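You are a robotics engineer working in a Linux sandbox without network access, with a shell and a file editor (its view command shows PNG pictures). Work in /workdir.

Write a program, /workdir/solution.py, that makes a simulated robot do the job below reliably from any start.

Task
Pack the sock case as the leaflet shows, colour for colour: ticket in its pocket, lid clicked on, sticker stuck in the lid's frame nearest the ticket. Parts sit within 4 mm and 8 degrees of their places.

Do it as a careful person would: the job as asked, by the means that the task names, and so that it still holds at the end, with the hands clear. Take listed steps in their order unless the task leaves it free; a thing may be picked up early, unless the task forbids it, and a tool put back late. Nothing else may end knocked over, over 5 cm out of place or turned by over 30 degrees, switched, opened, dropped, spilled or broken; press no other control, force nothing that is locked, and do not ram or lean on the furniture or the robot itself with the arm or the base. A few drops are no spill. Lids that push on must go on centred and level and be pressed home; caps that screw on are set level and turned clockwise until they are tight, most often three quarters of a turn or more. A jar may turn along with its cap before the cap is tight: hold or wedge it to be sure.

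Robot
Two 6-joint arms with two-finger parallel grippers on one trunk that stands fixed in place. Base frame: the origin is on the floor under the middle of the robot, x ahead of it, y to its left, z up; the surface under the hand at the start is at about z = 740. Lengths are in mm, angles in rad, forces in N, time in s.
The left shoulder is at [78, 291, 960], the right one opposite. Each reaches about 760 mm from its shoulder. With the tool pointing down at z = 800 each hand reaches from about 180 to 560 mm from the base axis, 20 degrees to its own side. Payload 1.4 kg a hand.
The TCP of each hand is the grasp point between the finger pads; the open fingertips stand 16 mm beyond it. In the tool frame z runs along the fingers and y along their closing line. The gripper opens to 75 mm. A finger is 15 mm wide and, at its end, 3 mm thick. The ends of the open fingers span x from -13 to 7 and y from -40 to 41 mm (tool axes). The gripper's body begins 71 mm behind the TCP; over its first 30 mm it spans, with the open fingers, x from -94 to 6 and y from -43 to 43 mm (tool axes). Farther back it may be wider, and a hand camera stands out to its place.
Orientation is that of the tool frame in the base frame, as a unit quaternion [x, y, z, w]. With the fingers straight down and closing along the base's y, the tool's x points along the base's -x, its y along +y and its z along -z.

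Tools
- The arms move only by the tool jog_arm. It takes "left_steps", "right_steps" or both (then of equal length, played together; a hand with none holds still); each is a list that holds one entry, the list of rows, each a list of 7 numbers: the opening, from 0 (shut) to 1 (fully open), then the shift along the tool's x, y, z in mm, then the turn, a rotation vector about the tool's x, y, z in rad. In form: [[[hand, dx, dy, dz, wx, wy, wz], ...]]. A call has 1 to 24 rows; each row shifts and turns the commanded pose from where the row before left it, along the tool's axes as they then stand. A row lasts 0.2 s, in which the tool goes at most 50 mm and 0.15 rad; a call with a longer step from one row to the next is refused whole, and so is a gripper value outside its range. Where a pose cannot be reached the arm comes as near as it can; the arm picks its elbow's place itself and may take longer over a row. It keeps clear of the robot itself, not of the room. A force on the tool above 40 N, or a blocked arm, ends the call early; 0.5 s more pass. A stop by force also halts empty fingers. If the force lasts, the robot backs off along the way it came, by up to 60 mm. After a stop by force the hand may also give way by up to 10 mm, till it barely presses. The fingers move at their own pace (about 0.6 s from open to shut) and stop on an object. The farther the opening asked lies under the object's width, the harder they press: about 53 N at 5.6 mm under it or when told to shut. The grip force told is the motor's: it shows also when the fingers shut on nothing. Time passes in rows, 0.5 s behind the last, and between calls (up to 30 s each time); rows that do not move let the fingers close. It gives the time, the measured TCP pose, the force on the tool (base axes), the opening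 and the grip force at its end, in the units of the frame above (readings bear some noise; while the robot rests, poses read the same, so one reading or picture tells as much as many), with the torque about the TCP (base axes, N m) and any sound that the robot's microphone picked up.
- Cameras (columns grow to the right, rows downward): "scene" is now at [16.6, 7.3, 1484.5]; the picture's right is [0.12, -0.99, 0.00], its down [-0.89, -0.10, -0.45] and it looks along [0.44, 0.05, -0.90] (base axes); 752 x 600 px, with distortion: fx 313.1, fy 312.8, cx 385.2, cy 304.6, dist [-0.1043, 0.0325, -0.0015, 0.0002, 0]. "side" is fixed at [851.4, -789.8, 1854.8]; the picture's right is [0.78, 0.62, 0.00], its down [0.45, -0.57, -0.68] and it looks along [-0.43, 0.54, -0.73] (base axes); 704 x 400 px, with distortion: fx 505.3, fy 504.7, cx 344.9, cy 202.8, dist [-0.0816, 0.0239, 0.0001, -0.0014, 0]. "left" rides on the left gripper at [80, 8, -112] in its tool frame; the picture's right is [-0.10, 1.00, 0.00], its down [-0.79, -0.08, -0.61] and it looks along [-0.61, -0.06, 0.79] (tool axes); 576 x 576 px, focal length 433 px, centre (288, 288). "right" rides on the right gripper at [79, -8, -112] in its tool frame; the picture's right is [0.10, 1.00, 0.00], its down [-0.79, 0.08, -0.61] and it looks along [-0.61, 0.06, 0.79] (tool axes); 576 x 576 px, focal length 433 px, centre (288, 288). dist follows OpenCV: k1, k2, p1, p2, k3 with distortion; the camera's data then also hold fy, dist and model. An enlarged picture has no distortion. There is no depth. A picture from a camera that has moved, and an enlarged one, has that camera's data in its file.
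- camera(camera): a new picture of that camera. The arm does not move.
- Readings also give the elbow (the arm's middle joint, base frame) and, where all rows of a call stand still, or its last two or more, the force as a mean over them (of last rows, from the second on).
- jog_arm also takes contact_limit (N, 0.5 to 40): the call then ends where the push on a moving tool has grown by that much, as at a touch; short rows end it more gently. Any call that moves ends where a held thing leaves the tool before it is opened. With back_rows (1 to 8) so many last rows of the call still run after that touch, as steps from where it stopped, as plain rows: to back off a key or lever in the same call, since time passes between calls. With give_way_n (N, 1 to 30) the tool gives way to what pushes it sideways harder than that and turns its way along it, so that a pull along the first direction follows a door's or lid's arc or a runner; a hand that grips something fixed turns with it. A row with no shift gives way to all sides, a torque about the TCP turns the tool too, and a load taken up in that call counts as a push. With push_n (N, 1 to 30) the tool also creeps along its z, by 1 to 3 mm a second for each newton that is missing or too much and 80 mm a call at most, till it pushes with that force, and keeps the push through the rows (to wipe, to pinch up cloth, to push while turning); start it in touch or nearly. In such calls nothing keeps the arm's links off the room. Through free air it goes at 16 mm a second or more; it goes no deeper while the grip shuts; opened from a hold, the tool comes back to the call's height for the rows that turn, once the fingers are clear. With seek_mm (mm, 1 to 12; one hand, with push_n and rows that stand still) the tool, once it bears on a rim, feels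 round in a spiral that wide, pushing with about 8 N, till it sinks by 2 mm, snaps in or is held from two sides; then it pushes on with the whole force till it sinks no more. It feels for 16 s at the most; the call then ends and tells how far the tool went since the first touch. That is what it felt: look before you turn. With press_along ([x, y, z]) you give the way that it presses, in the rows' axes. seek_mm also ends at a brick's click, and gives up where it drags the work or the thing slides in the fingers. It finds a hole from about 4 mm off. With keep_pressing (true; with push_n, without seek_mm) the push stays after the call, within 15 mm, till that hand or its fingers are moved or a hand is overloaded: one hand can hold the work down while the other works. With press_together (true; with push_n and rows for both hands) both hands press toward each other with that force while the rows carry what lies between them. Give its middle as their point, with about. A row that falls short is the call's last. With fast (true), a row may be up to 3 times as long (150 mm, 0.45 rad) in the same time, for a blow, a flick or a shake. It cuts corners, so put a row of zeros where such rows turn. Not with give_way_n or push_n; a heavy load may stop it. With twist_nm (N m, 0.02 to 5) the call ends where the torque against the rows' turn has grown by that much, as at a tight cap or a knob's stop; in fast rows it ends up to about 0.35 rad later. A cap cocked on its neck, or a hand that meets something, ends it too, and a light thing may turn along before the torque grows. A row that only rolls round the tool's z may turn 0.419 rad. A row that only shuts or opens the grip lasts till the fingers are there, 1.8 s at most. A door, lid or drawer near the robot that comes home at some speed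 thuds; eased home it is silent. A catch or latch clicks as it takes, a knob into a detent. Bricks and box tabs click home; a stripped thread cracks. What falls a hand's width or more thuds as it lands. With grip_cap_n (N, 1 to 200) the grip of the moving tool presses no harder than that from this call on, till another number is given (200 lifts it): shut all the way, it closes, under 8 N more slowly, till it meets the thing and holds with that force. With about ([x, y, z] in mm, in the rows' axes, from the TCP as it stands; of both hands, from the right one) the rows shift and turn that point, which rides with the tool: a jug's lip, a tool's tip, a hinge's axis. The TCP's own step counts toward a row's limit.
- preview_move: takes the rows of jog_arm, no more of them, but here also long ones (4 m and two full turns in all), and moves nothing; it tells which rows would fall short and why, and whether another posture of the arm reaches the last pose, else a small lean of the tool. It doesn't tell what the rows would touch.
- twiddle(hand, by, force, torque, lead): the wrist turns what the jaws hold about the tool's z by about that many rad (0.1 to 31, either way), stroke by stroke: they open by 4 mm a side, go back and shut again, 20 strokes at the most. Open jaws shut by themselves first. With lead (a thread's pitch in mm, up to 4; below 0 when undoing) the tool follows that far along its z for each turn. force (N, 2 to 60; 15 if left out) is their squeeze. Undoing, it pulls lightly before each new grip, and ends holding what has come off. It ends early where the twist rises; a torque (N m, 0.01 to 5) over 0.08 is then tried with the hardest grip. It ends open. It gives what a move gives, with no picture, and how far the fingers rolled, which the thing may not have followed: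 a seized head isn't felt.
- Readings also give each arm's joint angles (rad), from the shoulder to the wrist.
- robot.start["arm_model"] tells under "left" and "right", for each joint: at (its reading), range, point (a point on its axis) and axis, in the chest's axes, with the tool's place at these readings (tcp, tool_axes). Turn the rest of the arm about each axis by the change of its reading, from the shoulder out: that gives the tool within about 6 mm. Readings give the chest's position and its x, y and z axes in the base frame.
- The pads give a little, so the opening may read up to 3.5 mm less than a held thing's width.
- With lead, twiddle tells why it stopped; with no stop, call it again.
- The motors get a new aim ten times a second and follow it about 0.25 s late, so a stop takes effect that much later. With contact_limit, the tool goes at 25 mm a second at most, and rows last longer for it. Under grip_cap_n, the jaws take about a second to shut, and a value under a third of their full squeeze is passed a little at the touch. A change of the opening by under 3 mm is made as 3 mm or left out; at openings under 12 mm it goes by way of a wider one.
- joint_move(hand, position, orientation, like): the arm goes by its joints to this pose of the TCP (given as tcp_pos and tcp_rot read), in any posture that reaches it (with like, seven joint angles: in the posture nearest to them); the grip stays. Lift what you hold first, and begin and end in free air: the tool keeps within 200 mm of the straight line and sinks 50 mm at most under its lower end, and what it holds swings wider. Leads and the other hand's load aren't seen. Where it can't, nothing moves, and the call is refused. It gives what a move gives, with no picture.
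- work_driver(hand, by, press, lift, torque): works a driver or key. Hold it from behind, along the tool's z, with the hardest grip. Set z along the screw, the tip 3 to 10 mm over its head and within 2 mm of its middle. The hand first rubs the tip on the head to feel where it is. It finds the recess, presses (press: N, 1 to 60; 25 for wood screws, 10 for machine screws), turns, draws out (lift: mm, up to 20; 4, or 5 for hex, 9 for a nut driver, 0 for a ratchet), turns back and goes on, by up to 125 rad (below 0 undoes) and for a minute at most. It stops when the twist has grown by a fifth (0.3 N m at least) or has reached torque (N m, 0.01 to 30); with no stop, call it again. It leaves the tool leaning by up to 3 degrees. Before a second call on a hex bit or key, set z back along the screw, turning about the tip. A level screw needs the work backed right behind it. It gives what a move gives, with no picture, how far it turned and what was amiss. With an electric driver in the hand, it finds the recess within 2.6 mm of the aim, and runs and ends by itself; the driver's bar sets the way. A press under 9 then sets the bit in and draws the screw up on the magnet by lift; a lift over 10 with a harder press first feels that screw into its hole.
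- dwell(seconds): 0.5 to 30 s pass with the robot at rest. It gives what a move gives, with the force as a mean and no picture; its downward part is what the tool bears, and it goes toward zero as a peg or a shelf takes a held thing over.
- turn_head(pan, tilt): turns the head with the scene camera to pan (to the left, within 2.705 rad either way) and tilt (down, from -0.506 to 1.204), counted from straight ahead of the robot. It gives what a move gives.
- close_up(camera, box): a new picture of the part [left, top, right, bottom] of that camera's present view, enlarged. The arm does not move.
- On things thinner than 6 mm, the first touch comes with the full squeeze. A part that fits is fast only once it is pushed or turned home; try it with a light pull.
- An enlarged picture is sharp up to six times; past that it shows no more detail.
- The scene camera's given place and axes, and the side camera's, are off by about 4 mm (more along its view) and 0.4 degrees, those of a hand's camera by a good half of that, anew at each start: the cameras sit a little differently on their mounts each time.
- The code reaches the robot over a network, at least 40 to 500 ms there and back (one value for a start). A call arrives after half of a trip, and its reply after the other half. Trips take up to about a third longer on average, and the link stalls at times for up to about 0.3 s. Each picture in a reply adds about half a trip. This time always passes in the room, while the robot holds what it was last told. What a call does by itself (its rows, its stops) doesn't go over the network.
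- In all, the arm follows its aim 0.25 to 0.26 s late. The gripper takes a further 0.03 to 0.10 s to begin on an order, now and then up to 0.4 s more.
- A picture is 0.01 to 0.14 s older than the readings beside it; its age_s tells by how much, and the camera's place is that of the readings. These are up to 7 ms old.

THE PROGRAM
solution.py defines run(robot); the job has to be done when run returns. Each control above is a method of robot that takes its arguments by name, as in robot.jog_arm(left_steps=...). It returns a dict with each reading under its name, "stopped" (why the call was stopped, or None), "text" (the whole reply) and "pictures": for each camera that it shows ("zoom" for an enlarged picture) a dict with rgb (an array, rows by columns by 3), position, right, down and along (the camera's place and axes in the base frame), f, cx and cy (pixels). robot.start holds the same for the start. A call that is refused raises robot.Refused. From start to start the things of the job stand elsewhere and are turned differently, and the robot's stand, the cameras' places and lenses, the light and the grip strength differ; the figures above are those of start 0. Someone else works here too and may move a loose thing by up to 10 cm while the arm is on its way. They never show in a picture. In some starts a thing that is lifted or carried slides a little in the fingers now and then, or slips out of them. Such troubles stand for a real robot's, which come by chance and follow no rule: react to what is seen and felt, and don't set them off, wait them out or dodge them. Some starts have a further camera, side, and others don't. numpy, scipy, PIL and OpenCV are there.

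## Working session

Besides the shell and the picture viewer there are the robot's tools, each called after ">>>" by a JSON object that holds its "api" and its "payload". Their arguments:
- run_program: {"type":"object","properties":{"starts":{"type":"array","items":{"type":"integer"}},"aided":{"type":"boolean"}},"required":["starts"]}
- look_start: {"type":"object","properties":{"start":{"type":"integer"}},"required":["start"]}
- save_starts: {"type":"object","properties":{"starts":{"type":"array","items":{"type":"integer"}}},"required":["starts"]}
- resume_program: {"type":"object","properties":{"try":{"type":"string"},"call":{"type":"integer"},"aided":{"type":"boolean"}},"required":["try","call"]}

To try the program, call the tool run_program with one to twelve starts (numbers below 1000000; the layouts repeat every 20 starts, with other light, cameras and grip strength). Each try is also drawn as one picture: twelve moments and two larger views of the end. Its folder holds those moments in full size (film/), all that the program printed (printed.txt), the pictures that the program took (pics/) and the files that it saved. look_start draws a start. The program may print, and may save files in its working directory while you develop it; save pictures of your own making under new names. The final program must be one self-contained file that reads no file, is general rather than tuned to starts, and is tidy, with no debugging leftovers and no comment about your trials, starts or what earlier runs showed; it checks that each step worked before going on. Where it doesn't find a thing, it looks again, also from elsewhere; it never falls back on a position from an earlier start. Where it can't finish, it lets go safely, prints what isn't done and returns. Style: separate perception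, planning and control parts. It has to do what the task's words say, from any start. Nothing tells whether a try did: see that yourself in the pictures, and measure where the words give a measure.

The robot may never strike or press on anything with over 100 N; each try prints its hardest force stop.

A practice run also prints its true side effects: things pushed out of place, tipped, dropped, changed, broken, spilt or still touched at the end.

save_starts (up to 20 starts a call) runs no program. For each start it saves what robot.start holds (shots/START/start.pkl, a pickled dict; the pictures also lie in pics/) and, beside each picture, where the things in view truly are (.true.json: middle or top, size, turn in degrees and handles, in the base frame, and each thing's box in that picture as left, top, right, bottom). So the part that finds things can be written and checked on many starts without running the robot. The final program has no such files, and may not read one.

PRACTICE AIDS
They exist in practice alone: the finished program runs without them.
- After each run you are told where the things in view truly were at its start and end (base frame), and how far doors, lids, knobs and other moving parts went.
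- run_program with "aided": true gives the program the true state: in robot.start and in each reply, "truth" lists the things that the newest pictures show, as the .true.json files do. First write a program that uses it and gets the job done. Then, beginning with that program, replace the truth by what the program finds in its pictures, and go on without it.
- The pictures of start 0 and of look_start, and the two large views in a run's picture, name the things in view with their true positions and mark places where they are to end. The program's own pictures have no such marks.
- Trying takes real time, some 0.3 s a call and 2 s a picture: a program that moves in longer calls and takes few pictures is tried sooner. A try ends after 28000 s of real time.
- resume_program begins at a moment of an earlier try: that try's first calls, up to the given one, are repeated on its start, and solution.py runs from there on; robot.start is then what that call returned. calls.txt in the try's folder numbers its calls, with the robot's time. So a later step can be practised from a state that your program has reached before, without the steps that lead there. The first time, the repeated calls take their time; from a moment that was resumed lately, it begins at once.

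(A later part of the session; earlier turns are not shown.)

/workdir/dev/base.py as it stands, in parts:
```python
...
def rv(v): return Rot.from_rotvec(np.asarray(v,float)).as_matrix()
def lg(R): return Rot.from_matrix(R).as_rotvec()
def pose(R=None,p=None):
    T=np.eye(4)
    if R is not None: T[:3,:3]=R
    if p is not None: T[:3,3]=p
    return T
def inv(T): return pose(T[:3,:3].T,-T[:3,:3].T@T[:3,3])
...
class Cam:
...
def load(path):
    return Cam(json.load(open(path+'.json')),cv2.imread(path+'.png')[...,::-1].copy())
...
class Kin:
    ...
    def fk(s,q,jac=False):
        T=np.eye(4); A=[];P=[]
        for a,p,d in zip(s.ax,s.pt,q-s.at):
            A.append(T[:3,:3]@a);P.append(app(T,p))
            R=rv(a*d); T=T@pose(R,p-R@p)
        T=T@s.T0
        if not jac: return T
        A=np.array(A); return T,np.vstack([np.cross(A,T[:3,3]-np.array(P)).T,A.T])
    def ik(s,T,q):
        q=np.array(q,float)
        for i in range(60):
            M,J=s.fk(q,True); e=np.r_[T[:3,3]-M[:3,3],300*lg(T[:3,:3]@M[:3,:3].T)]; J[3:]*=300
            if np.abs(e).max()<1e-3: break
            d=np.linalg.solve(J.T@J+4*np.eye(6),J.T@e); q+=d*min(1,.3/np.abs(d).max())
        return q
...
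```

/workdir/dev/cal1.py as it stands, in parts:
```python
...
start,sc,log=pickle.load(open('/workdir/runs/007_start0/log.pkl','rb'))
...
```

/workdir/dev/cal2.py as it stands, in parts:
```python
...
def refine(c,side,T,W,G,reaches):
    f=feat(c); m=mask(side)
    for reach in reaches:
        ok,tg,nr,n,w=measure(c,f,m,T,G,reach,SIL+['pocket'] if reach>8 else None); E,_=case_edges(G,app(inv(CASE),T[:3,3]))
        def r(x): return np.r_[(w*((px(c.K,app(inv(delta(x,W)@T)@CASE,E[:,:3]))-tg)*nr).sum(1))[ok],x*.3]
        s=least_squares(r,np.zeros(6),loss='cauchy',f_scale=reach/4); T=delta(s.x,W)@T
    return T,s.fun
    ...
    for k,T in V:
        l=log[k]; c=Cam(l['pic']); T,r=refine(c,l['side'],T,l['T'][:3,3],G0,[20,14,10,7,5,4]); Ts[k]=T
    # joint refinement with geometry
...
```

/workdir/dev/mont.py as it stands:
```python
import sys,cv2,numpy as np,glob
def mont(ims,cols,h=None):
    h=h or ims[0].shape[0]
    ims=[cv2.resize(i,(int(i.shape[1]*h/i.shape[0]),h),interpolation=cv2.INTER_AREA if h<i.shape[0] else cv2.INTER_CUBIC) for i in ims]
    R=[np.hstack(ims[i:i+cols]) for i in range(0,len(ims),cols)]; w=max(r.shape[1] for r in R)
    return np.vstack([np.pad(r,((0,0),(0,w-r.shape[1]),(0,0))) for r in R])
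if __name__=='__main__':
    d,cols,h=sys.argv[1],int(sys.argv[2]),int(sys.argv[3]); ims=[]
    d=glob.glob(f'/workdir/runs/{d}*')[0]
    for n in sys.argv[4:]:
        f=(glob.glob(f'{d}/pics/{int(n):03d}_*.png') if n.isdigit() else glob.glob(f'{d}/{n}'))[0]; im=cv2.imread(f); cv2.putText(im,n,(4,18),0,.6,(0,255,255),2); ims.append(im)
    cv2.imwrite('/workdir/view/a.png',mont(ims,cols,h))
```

View /workdir/view/a.png

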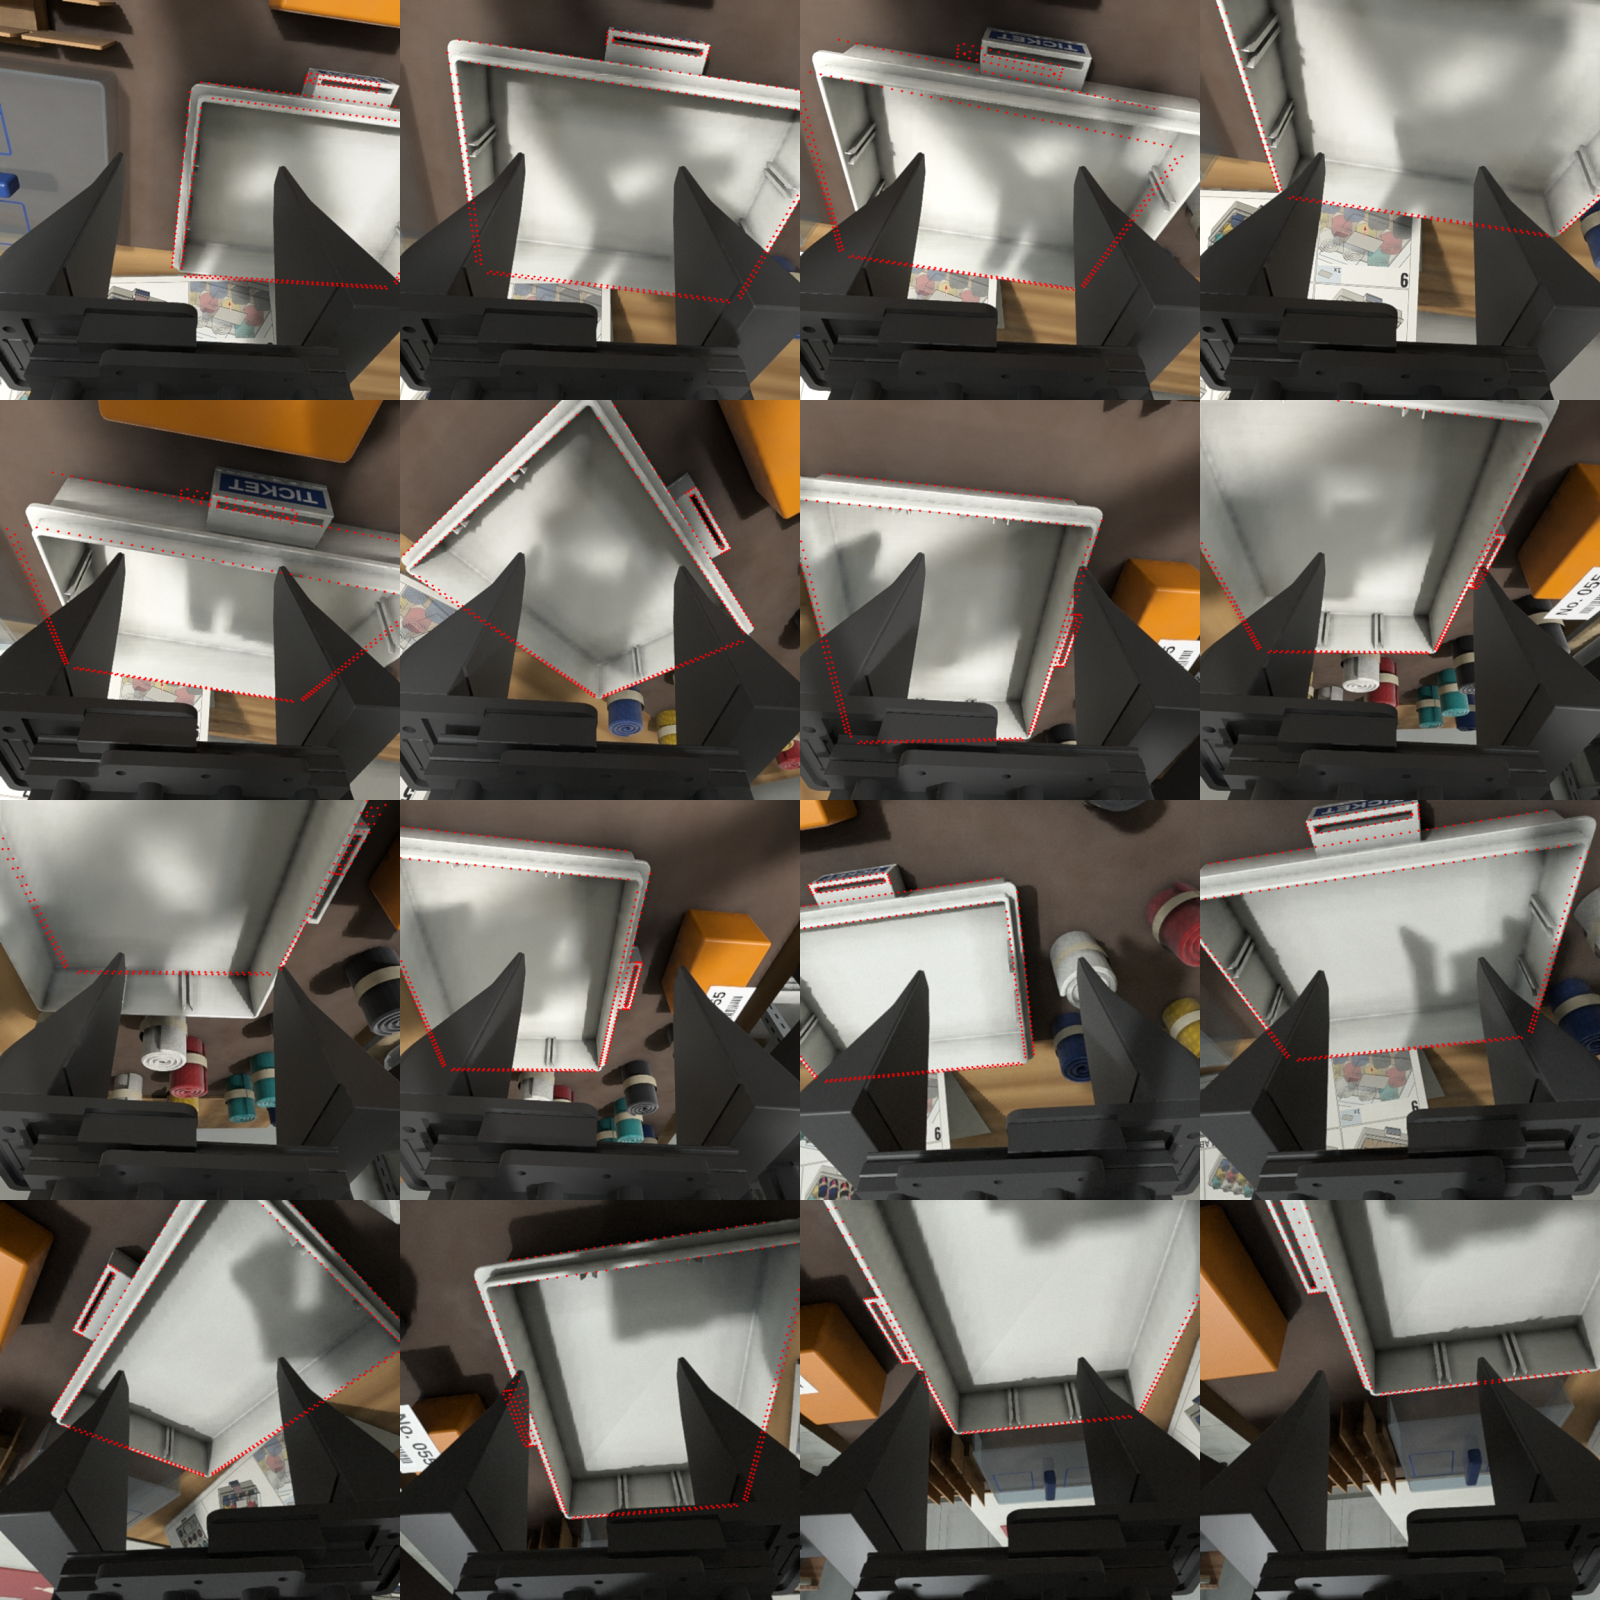

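```bash
cd /workdir/dev; cat > cal3.py <<'EOF'
from cal2 import *
from cal1 import start
G,Ts=pickle.load(open('G.pkl','rb'))
def model(K,q,x,M):
    T,J=K.fk(q,True); lev=J[2]/400   # gravity lever
    return K.fk(q+x[:6]/300+np.r_[0,x[12:15],0,0]/300*-lev)@M@pose(rv(x[6:9]/300),x[9:12])
res={}
for side,good in (('right',[1,5,6,7,9]),('left',[16,17,18,19,20,21])):
    K=Kin(start,side); allk=[k for k in Ts if not isinstance(k,str) and log[k]['side']==side]
    Ms=[inv(log[k]['T'])@Cam(log[k]['pic']).T for k in allk]; M=Ms[0]; print(side,np.array([m[:3,3] for m in Ms]).mean(0),np.array([m[:3,3] for m in Ms]).std(0),np.degrees([lg(m[:3,:3]@M[:3,:3].T) for m in Ms]).std(0))
    def e(k,x):
        T=model(K,log[k]['q'],x,M)@inv(M); U=Ts[k]@inv(M); return np.r_[U[:3,3]-T[:3,3],np.degrees(lg(U[:3,:3]@T[:3,:3].T))*3]
    for it in range(2):
        s=least_squares(lambda x:np.r_[np.concatenate([e(k,x) for k in good]),x[:6]/30,x[6:9]/2,x[9:12]/3,x[12:]/10],np.zeros(15))
        if it==0:
            for k in allk:
                Ts[k],r=refine(Cam(log[k]['pic']),side,model(K,log[k]['q'],s.x,M),log[k]['T'][:3,3],G,[10,7,5,4,3])
            good=allk
    print('offs deg',np.degrees(s.x[:6]/300),'cam',np.degrees(s.x[6:9]/300),s.x[9:12],'sag',np.degrees(s.x[12:]/300))
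    for k in allk:
        U=Ts[k]@inv(pose(rv(s.x[6:9]/300),s.x[9:12]))@inv(M)
        print(k,e(k,s.x)/[1,1,1,3,3,3],'joint off',np.degrees(K.ik(U,log[k]['q'])-log[k]['q']))
pickle.dump([(k,T) for k,T in Ts.items() if not isinstance(k,str)],open('V.pkl','wb'))
EOF
python3 cal3.py; sed -i 's/G0,\[20,14,10,7,5,4\]/G0,[5,4]/' cal2.py; sed -i 's/^G0=dict.*/G0=dict(ai=86.3,bi=115.1,ao=89.1,bo=118.3,zr=795,af=95.4,bf=124.4,zf=784.5,zf2=783,ab=89.1,bb=118.3,zb=749,px=111.2,py=31.2,zp=773,sa=104.1,sb=107.9,sy=27.3)/' fit0.py; python3 cal2.py | head -6 | tail -2;  python3 cal3.py
```

```text
right [  80.38   -7.53 -113.41] [0.41 1.03 0.18] [0.05 0.05 0.03]
offs deg [-1.47  6.14 -6.17  5.66  0.72 -3.54] cam [0.04 0.65 0.56] [-1.93  1.14  3.42] sag [-2.15  2.68  2.3 ]
0 [-0.58  0.85 -0.84  0.27 -0.25 -0.2 ] joint off [-1.41  3.88 -4.04  4.74  0.57 -3.29]
1 [ 0.38  2.33  1.33 -0.57  0.01 -0.02] joint off [-1.11  4.93 -6.94  6.95  1.15 -3.12]
2 [-0.17 -0.88 -0.1  -0.21  0.28 -0.04] joint off [-1.55  4.11 -4.86  6.1   0.7  -3.58]
3 [ 0.94  2.82 -0.1   0.09  0.26 -0.05] joint off [-1.34  4.51 -5.71  6.66  0.53 -3.32]
4 [ 1.52 -4.5  -2.7   0.38 -0.25  0.37] joint off [-2.12  3.49 -2.84  4.03  0.45 -4.56]
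5 [-1.7   0.16  0.1  -0.11 -0.3  -0.06] joint off [-1.23  3.51 -3.72  5.14  1.01 -3.26]
6 [ 1.56  0.97  1.38 -0.18  0.19  0.11] joint off [-1.44  4.68 -6.16  6.55  0.78 -3.61]
7 [-0.35  0.79  0.67  0.04  0.15  0.03] joint off [-1.4   3.98 -4.71  6.08  0.61 -3.49]
8 [ 1.27 -0.5   0.33 -0.27  0.79  0.29] joint off [-1.7   4.9  -6.72  7.84  0.38 -4.04]
9 [ 0.04 -1.15  0.06  0.15 -0.23 -0.07] joint off [-1.62  3.74 -3.94  5.18  0.71 -3.62]
left [  79.43    8.6  -112.55] [0.46 0.37 0.15] [0.06 0.03 0.03]
offs deg [ 0.53 -0.26  1.22 -1.35  0.67 -1.34] cam [ 0.48 -0.18 -0.15] [ 0.46 -1.63 -0.08] sag [ 0.49 -0.58  1.06]
16 [-0.87 -0.97 -0.17 -0.33 -0.27  0.03] joint off [ 0.64 -0.29  1.64 -2.11  0.52 -1.2 ]
17 [ 0.62  0.21  0.18  0.15  0.2  -0.03] joint off [ 0.45  0.63  0.21 -0.82  0.64 -1.44]
18 [-0.25  0.74 -0.34  0.   -0.07  0.09] joint off [ 0.49  0.04  1.28 -1.62  0.72 -1.3 ]
19 [-0.92 -0.51 -0.33 -0.42 -0.02  0.18] joint off [ 0.52 -0.13  1.58 -1.98  0.35 -1.16]
20 [ 0.27  0.03  0.18  0.1  -0.01 -0.  ] joint off [ 0.54  0.37  0.64 -1.13  0.75 -1.35]
21 [ 1.13 -0.15  0.44  0.78 -0.02 -0.24] joint off [ 0.65  1.1  -0.76  0.1   1.2  -1.6 ]
3 0.155207220866115 {'ai': 86.06, 'bi': 114.87, 'ao': 88.79, 'bo': 117.86, 'zr': 796.52, 'af': 95.15, 'bf': 124.15, 'zf': 785.67, 'zf2': 784.85, 'ab': 88.77, 'bb': 117.49, 'zb': 749.0, 'px': 110.93, 'py': 31.16, 'zp': 774.5, 'sa': 103.93, 'sb': 107.68, 'sy': 27.29}
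3 0.15565288781699294 {'ai': 86.06, 'bi': 114.86, 'ao': 88.78, 'bo': 117.85, 'zr': 796.51, 'af': 95.15, 'bf': 124.14, 'zf': 785.67, 'zf2': 784.84, 'ab': 88.78, 'bb': 117.49, 'zb': 749.0, 'px': 110.94, 'py': 31.15, 'zp': 774.5, 'sa': 103.93, 'sb': 107.68, 'sy': 27.29}
right [  80.38   -7.53 -113.41] [0.41 1.03 0.18] [0.05 0.05 0.03]
offs deg [-1.46  5.91 -6.24  5.87  0.65 -3.49] cam [0.05 0.57 0.5 ] [-1.74  2.02  2.75] sag [-1.86  2.4   2.37]
0 [-0.74  1.08 -0.65  0.12 -0.33 -0.16] joint off [-1.29  3.88 -4.26  4.98  0.67 -3.15]
1 [ 0.56  2.21  1.35 -0.56 -0.01  0.01] joint off [-1.13  5.01 -7.17  7.15  1.09 -3.12]
2 [ 0.13 -1.24 -0.19 -0.15  0.26  0.01] joint off [-1.61  4.13 -4.97  6.18  0.59 -3.64]
3 [ 1.23  1.99 -0.45  0.29  0.02  0.11] joint off [-1.44  4.21 -5.16  6.12  0.39 -3.53]
4 [ 0.68 -3.18 -1.14  0.18  0.05 -0.01] joint off [-1.92  3.79 -3.91  5.35  0.42 -3.92]
5 [-1.5  -0.03 -0.07 -0.11 -0.25 -0.02] joint off [-1.26  3.64 -4.03  5.41  0.9  -3.29]
6 [ 1.27  0.75  1.08 -0.08  0.08  0.09] joint off [-1.45  4.5  -5.91  6.39  0.68 -3.57]
7 [-0.29  0.93  0.46  0.01  0.23  0.11] joint off [-1.39  4.19 -5.14  6.45  0.52 -3.52]
8 [ 1.23 -0.46  0.38 -0.29  0.75  0.28] joint off [-1.67  4.98 -6.94  8.02  0.36 -3.96]
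9 [ 0.04 -1.1  -0.53  0.11 -0.17 -0.02] joint off [-1.6   3.89 -4.19  5.39  0.65 -3.61]
left [  79.43    8.6  -112.55] [0.46 0.37 0.15] [0.06 0.03 0.03]
offs deg [ 0.52 -0.34  1.04 -1.08  0.65 -1.35] cam [ 0.49 -0.17 -0.14] [ 0.42 -1.24  0.03] sag [ 0.54 -0.67  1.21]
16 [-0.85 -1.03 -0.13 -0.33 -0.24  0.02] joint off [ 0.63 -0.29  1.35 -1.8   0.48 -1.22]
17 [ 0.59  0.27  0.05  0.13  0.16 -0.04] joint off [ 0.45  0.54  0.11 -0.67  0.63 -1.46]
18 [-0.22  0.77 -0.19  0.04 -0.06  0.09] joint off [ 0.48  0.04  0.96 -1.27  0.72 -1.31]
19 [-1.11 -0.55 -0.48 -0.49 -0.09  0.21] joint off [ 0.52 -0.3   1.61 -1.95  0.31 -1.13]
20 [ 0.3   0.06  0.19  0.09  0.03 -0.  ] joint off [ 0.51  0.37  0.34 -0.79  0.7  -1.37]
21 [ 1.25 -0.17  0.54  0.86 -0.02 -0.26] joint off [ 0.66  1.17 -1.19  0.54  1.23 -1.63]
```

```bash
cd /workdir/dev; cat > cal4.py <<'EOF'
from cal2 import *
from cal1 import start
G,Ts=pickle.load(open('G.pkl','rb'))
for side in ('right','left'):
    K=Kin(start,side); allk=[k for k in Ts if not isinstance(k,str) and log[k]['side']==side]
    M=inv(K.T0)@Cam(start['pictures'][side]).T; print(M)
    Q={k:K.ik(Cam(log[k]['pic']).T@inv(M),log[k]['q']) for k in allk}
    for k in allk: print(k,(Q[k]-log[k]['q'])*1e3)
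    def model(q,x):
        T,J=K.fk(q,True); lev=J[2]/400
        return pose(None,x[15:18])@K.fk(q+x[:6]/300+np.r_[0,x[12:15],0,0]/300*-lev)@M@pose(rv(x[6:9]/300),x[9:12])
    def e(k,x):
        T=model(Q[k],x)@inv(M); U=Ts[k]@inv(M); return np.r_[U[:3,3]-T[:3,3],np.degrees(lg(U[:3,:3]@T[:3,:3].T))*3]
    s=least_squares(lambda x:np.r_[np.concatenate([e(k,x) for k in allk]),x[:6]/30,x[6:9]/2,x[9:12]/3,x[12:15]/10,x[15:]/4],np.zeros(18))
    print('offs deg',np.degrees(s.x[:6]/300),'cam',np.degrees(s.x[6:9]/300),s.x[9:12],'sag',np.degrees(s.x[12:15]/300),'base',s.x[15:])
    for k in allk: print(k,e(k,s.x)/[1,1,1,3,3,3])
EOF
python3 cal4.py; cd ..; python3 dev/mont.py 007 3 576 37 39 80 81 87 67
```

```text
[[   0.1    -0.79   -0.61   80.85]
 [   1.      0.08    0.06   -8.49]
 [   0.     -0.61    0.79 -113.51]
 [   0.      0.      0.      1.  ]]
0 [-0.53  0.04  1.65 -1.17  1.    0.35]
1 [-0.02  0.21  1.16 -0.63  1.01  0.25]
2 [-0.11  0.59 -0.99 -0.39 -0.5  -0.22]
3 [-0.59  1.24 -2.64  1.84  0.63  0.44]
4 [-0.95 -0.27 -0.7  -1.44  0.37 -1.24]
5 [ 2.48 -0.04  1.13 -0.49  0.87  2.73]
6 [ 4.09 -5.16  9.21 -3.16  0.79  4.87]
7 [ 4.01 -5.21  7.11 -2.26  1.32  5.1 ]
8 [ 4.8  -4.    6.04 -2.19  1.17  4.47]
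9 [ 4.78 -6.01  8.59 -2.59  1.63  3.79]
offs deg [-0.68  2.45 -2.15  4.83  0.5  -2.7 ] cam [0.02 0.34 0.34] [-2.   -0.26  1.88] sag [-0.63  1.14  2.29] base [12.82  0.94 -1.43]
0 [-0.14  0.31 -0.59  0.31 -0.36 -0.16]
1 [-0.32  0.83  0.37 -0.24 -0.16 -0.02]
2 [-0.03 -1.24 -0.39 -0.12  0.22 -0.02]
3 [ 0.59  0.9   0.03  0.24 -0.02  0.14]
4 [ 0.7  -1.08 -0.94 -0.01  0.2  -0.06]
5 [-1.2   0.32  0.29 -0.11 -0.22 -0.03]
6 [ 0.65  0.84  0.25 -0.07  0.14  0.11]
7 [ 0.1   0.69  0.61 -0.02  0.07  0.16]
8 [ 0.07 -1.15  0.32 -0.2   0.27  0.08]
9 [ 0.38 -0.37 -0.04  0.05 -0.07 -0.08]
[[  -0.1    -0.79   -0.61   78.96]
 [   1.     -0.08   -0.06    8.36]
 [   0.     -0.61    0.79 -112.45]
 [   0.      0.      0.      1.  ]]
16 [ 0.9   0.82 -1.76  0.8   0.89  0.74]
17 [-0.31  0.84 -1.26 -0.18 -0.68 -1.  ]
18 [-2.33 -1.78  3.09 -1.22 -1.45 -1.77]
19 [-1.65 -2.13  3.12 -3.18  0.1  -1.44]
20 [-2.49 -1.09  2.21 -1.22 -0.56 -1.75]
21 [-1.49 -2.26  3.91 -1.81  0.71 -2.28]
offs deg [ 0.01 -0.8   1.4  -1.11  0.63 -1.84] cam [ 0.43 -0.16 -0.13] [ 0.26 -0.65  0.82] sag [ 0.69 -0.6   1.65] base [-2.34 -4.01 -0.47]
16 [-0.23 -0.52 -0.05 -0.31 -0.18  0.01]
17 [ 0.04  0.19  0.08  0.09  0.11 -0.01]
18 [-0.18  0.38 -0.11  0.05 -0.1   0.06]
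19 [-1.28 -0.01 -0.85 -0.56 -0.28  0.24]
20 [ 0.53 -0.11  0.25  0.12  0.09 -0.08]
21 [ 0.97 -0.18  0.64  0.87  0.1  -0.28]
```

View /workdir/view/a.png

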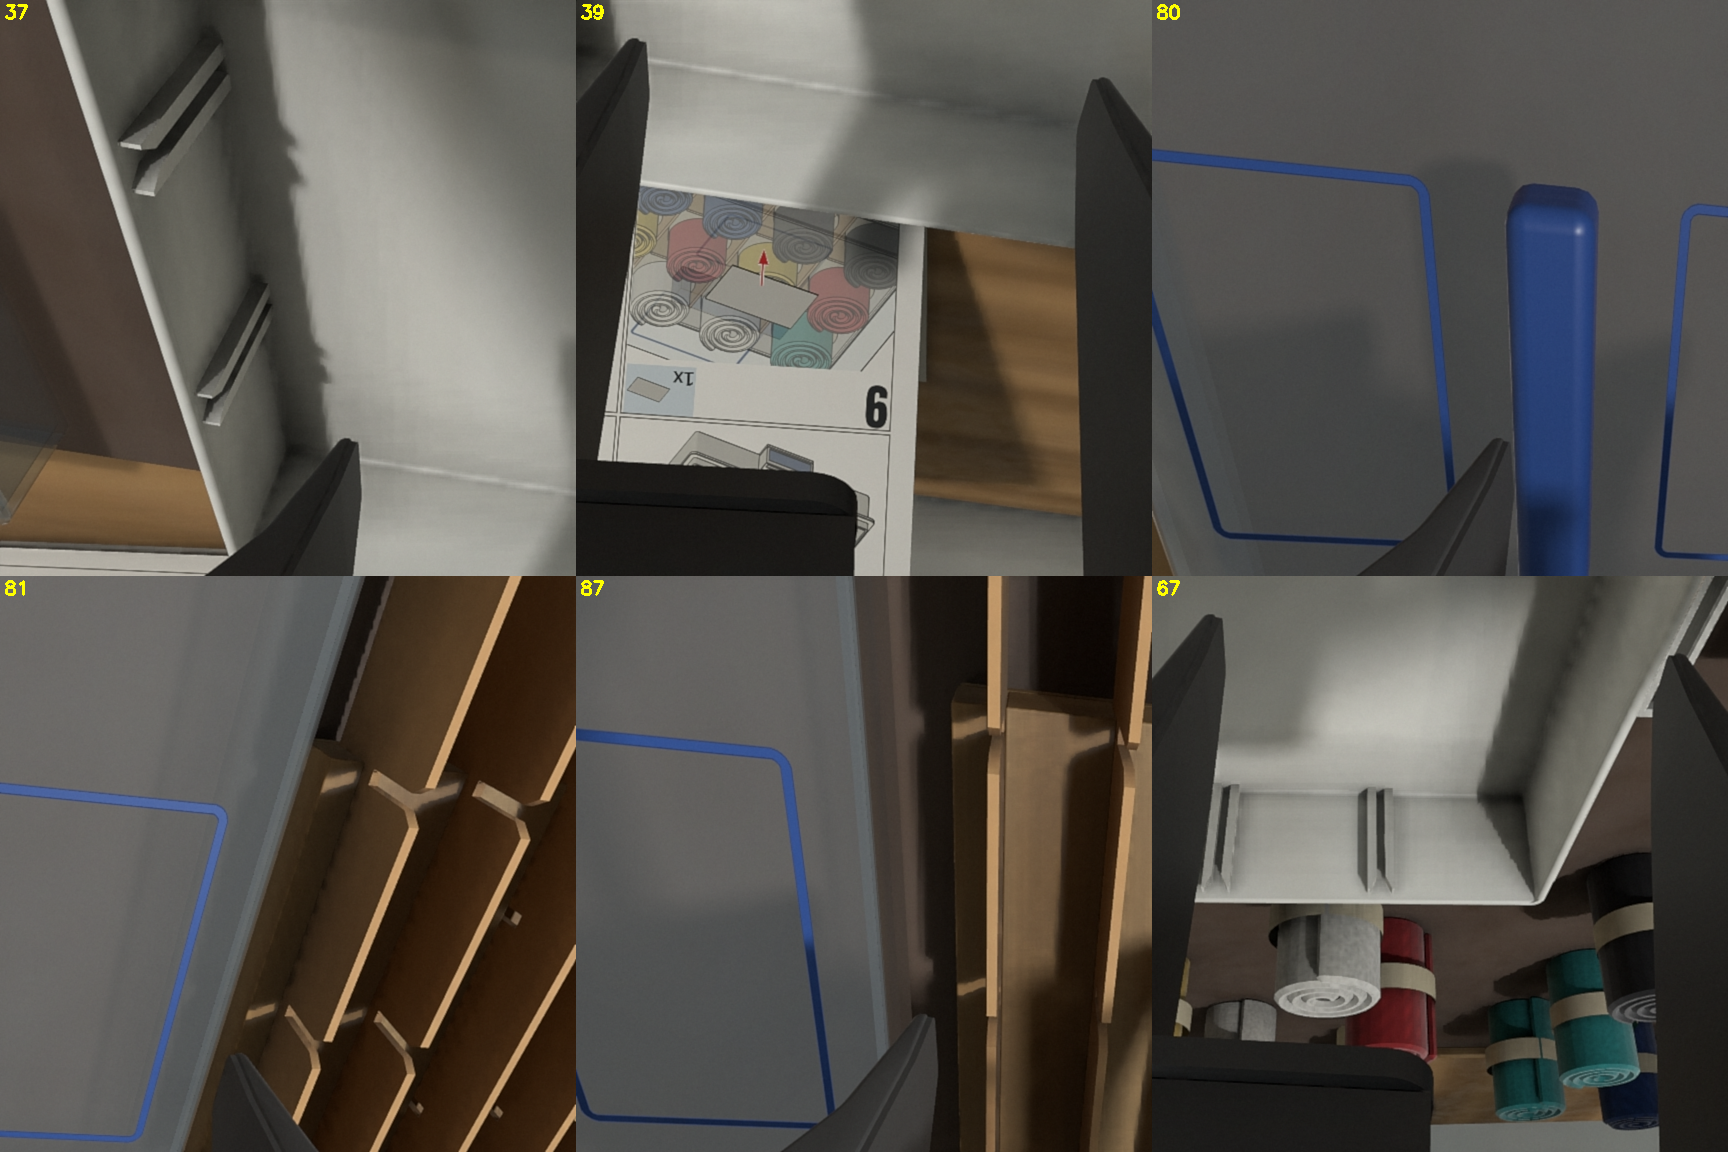

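```bash
cd /workdir; ls; ls dev runs shots; cat dev/base.py dev/ctl.py
```

```text
dev
pics
runs
shots
solution.py
start0
view
dev:
G.pkl
V.pkl
base.py
cal1.py
cal2.py
cal3.py
cal4.py
ctl.py
e1.py
e2.py
e3.py
e4.py
fit0.py
mont.py
plot.py
tri1.py
x7.pkl

runs:
002_start0
003_start0
004_start0
005_start0
006_start0
007_start0

shots:
0
1
10
11
12
13
14
15
16
17
18
19
2
3
4
5
6
7
8
9
import numpy as np, cv2, pickle, json, time
from scipy.spatial.transform import Rotation as Rot
def rv(v): return Rot.from_rotvec(np.asarray(v,float)).as_matrix()
def lg(R): return Rot.from_matrix(R).as_rotvec()
def pose(R=None,p=None):
    T=np.eye(4)
    if R is not None: T[:3,:3]=R
    if p is not None: T[:3,3]=p
    return T
def inv(T): return pose(T[:3,:3].T,-T[:3,:3].T@T[:3,3])
def app(T,P): return np.asarray(P,float)@T[:3,:3].T+T[:3,3]
DOWN=np.diag([-1.,1,-1])
def tool(yaw=0,pitch=0,roll=0):
    return rv([0,0,np.radians(yaw)])@DOWN@rv([0,-np.radians(pitch),0])@rv([np.radians(roll),0,0])
def read(r,s): return pose(Rot.from_quat(r[s+'_tcp_rot']).as_matrix(),r[s+'_tcp_pos'])
class Cam:
    def __init__(s,d,rgb=None):
        s.d=d; s.rgb=d['rgb'] if rgb is None else rgb
        R=np.array([d['right'],d['down'],d['along']],float).T
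        u,_,v=np.linalg.svd(R); s.T=pose(u@v,d['position'])
        s.K=np.array([[d['f'],0,d['cx']],[0,d.get('fy',d['f']),d['cy']],[0,0,1.]]); s.dist=np.array(d.get('dist',np.zeros(5)),float)
    def proj(s,P):
        Q=app(inv(s.T),np.atleast_2d(P)); return cv2.projectPoints(Q,np.zeros(3),np.zeros(3),s.K,s.dist)[0][:,0]
    def ray(s,uv):
        n=cv2.undistortPointsIter(np.atleast_2d(np.asarray(uv,float))[:,None],s.K,s.dist,None,None,(3,30,1e-9))[:,0]
        return np.c_[n,np.ones(len(n))]@s.T[:3,:3].T
    def atz(s,uv,z):
        d=s.ray(uv); o=s.T[:3,3]; return o+d*((z-o[2])/d[:,2])[:,None]
def load(path):
    return Cam(json.load(open(path+'.json')),cv2.imread(path+'.png')[...,::-1].copy())
def tri(obs):
    A=np.zeros((3,3));b=np.zeros(3)
    for c,uv in obs:
        d=c.ray(uv)[0];d/=np.linalg.norm(d);M=np.eye(3)-np.outer(d,d);A+=M;b+=M@c.T[:3,3]
    return np.linalg.solve(A,b)
def rows(A,B,grip,step=30,turn=0.12,n=None):
    w=lg(A[:3,:3].T@B[:3,:3]); d=B[:3,3]-A[:3,3]
    n=n or max(1,int(np.ceil(max(np.linalg.norm(d)/step,np.linalg.norm(w)/turn))))
    out=[]
    for i in range(n):
        R=A[:3,:3]@rv(w*i/n); out.append([grip,*map(float,R.T@d/n),*map(float,w/n)])
    return out
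class Arm:
    def __init__(s,robot,side):
        s.robot=robot;s.side=side;s.r=robot.start;s.cmd=read(s.r,side);s.grip=1.
    def jog(s,rw,**k):
        for i in range(0,len(rw),24):
            s.r=s.robot.jog_arm(**{s.side+'_steps':[rw[i:i+24]]},**k)
        for l in s.r['text'].split('\n'):
            if 'reach' in l or 'stop' in l or 'sound' in l: print('   !',l)
        return s.r
    def go(s,T,hold=0,step=30,turn=.12,**k):
        rw=rows(s.cmd,T,s.grip,step,turn)+[[s.grip,0,0,0,0,0,0]]*hold; s.cmd=T.copy(); return s.jog(rw,**k)
    def meas(s): return read(s.r,s.side)
    def err(s):
        M=s.meas(); return np.round(np.r_[M[:3,3]-s.cmd[:3,3],np.degrees(lg(M[:3,:3]@s.cmd[:3,:3].T))],2)
np.set_printoptions(suppress=True,precision=2,linewidth=170)
class Kin:
    J=[0,1,3,4,5,6]
    def __init__(s,start,side):
        m=start['arm_model'][side]; J=s.J
        s.at=np.array(m['at'])[J]; s.pt=np.array(m['point'])[J]+[0,0,960.]; s.ax=np.array(m['axis'])[J]; s.ax/=np.linalg.norm(s.ax,axis=1)[:,None]
        s.lim=np.array(m['range'])[J]
        u,_,v=np.linalg.svd(np.array(m['tool_axes']).T); s.T0=pose(u@v,np.array(m['tcp'])+[0,0,960.])
    def fk(s,q,jac=False):
        T=np.eye(4); A=[];P=[]
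        for a,p,d in zip(s.ax,s.pt,q-s.at):
            A.append(T[:3,:3]@a);P.append(app(T,p))
            R=rv(a*d); T=T@pose(R,p-R@p)
        T=T@s.T0
        if not jac: return T
        A=np.array(A); return T,np.vstack([np.cross(A,T[:3,3]-np.array(P)).T,A.T])
    def ik(s,T,q):
        q=np.array(q,float)
        for i in range(60):
            M,J=s.fk(q,True); e=np.r_[T[:3,3]-M[:3,3],300*lg(T[:3,:3]@M[:3,:3].T)]; J[3:]*=300
            if np.abs(e).max()<1e-3: break
            d=np.linalg.solve(J.T@J+4*np.eye(6),J.T@e); q+=d*min(1,.3/np.abs(d).max())
        return q
def qfit(K,r,side):
    q0=np.array(r[side+'_joint angles'])[K.J]; q=q0.copy(); p=np.array(r[side+'_tcp_pos']); el=np.array(r[side+'_elbow'])
    for i in range(2):
        T,J=K.fk(q,True)
        A=np.vstack([J[:3]/0.1,np.eye(6)/0.0006]); b=np.r_[(p-T[:3,3])/0.1,(q0-q)/0.0006]
        q=q+np.linalg.lstsq(A,b,rcond=None)[0]
    return q
PLAY=np.array([5.5,23,14,13,12,12])*1e-3
class Hand:
    def __init__(s,robot,side):
        s.robot=robot;s.side=side;s.K=Kin(robot.start,side);s.grip=1.
        s.take(robot.start); s.cmd=s.K.T0.copy()
    def take(s,r):
        s.r=r; s.q=qfit(s.K,r,s.side); s.T=s.K.fk(s.q); s.F=np.array(r[s.side+'_ft_force']); s.gap=r[s.side+'_finger_gap']
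    def play(s,qs,**k):
        rw=[]
        for q in qs:
            q=np.clip(q,s.K.lim[:,0]+.025,s.K.lim[:,1]-.025)
            T=s.K.fk(q); rw+=rows(s.cmd,T,s.grip,48,.145); s.cmd=T
        for i in range(0,len(rw),24):
            r=s.robot.jog_arm(**{s.side+'_steps':[rw[i:i+24]]},**k); s.take(r)
            for l in r['text'].split('\n'):
                if 'reach' in l or 'stopped' in l or 'sound' in l: print('   !',l)
            if r['stopped']: s.cmd=s.T.copy(); break
        return r
    def move(s,T,step=30,turn=.12,**k):
        A=s.T; w=lg(A[:3,:3].T@T[:3,:3]); d=T[:3,3]-A[:3,3]
        n=max(1,int(np.ceil(max(np.linalg.norm(d)/step,np.linalg.norm(w)/turn))))
        q=s.q; qs=[]; at=s.q.copy(); sg=np.zeros(6)
        for i in range(1,n+1):
            q=s.K.ik(pose(A[:3,:3]@rv(w*i/n),A[:3,3]+d*i/n),q)
            mv=np.abs(q-at)>.0015; sg[mv]=np.sign(q-at)[mv]; at[mv]=q[mv]
            qs.append(q+PLAY*sg)
        if ((q<s.K.lim[:,0]+.04)|(q>s.K.lim[:,1]-.04)).any() or np.abs(s.K.fk(q)-T).max()>.5: print('   LIMIT',T[:3,3],q); return None
        return s.play(qs+[qs[-1]]*3+[q],**k)
    def err(s,T): return np.r_[s.T[:3,3]-T[:3,3],np.degrees(lg(s.T[:3,:3]@T[:3,:3].T))]
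```

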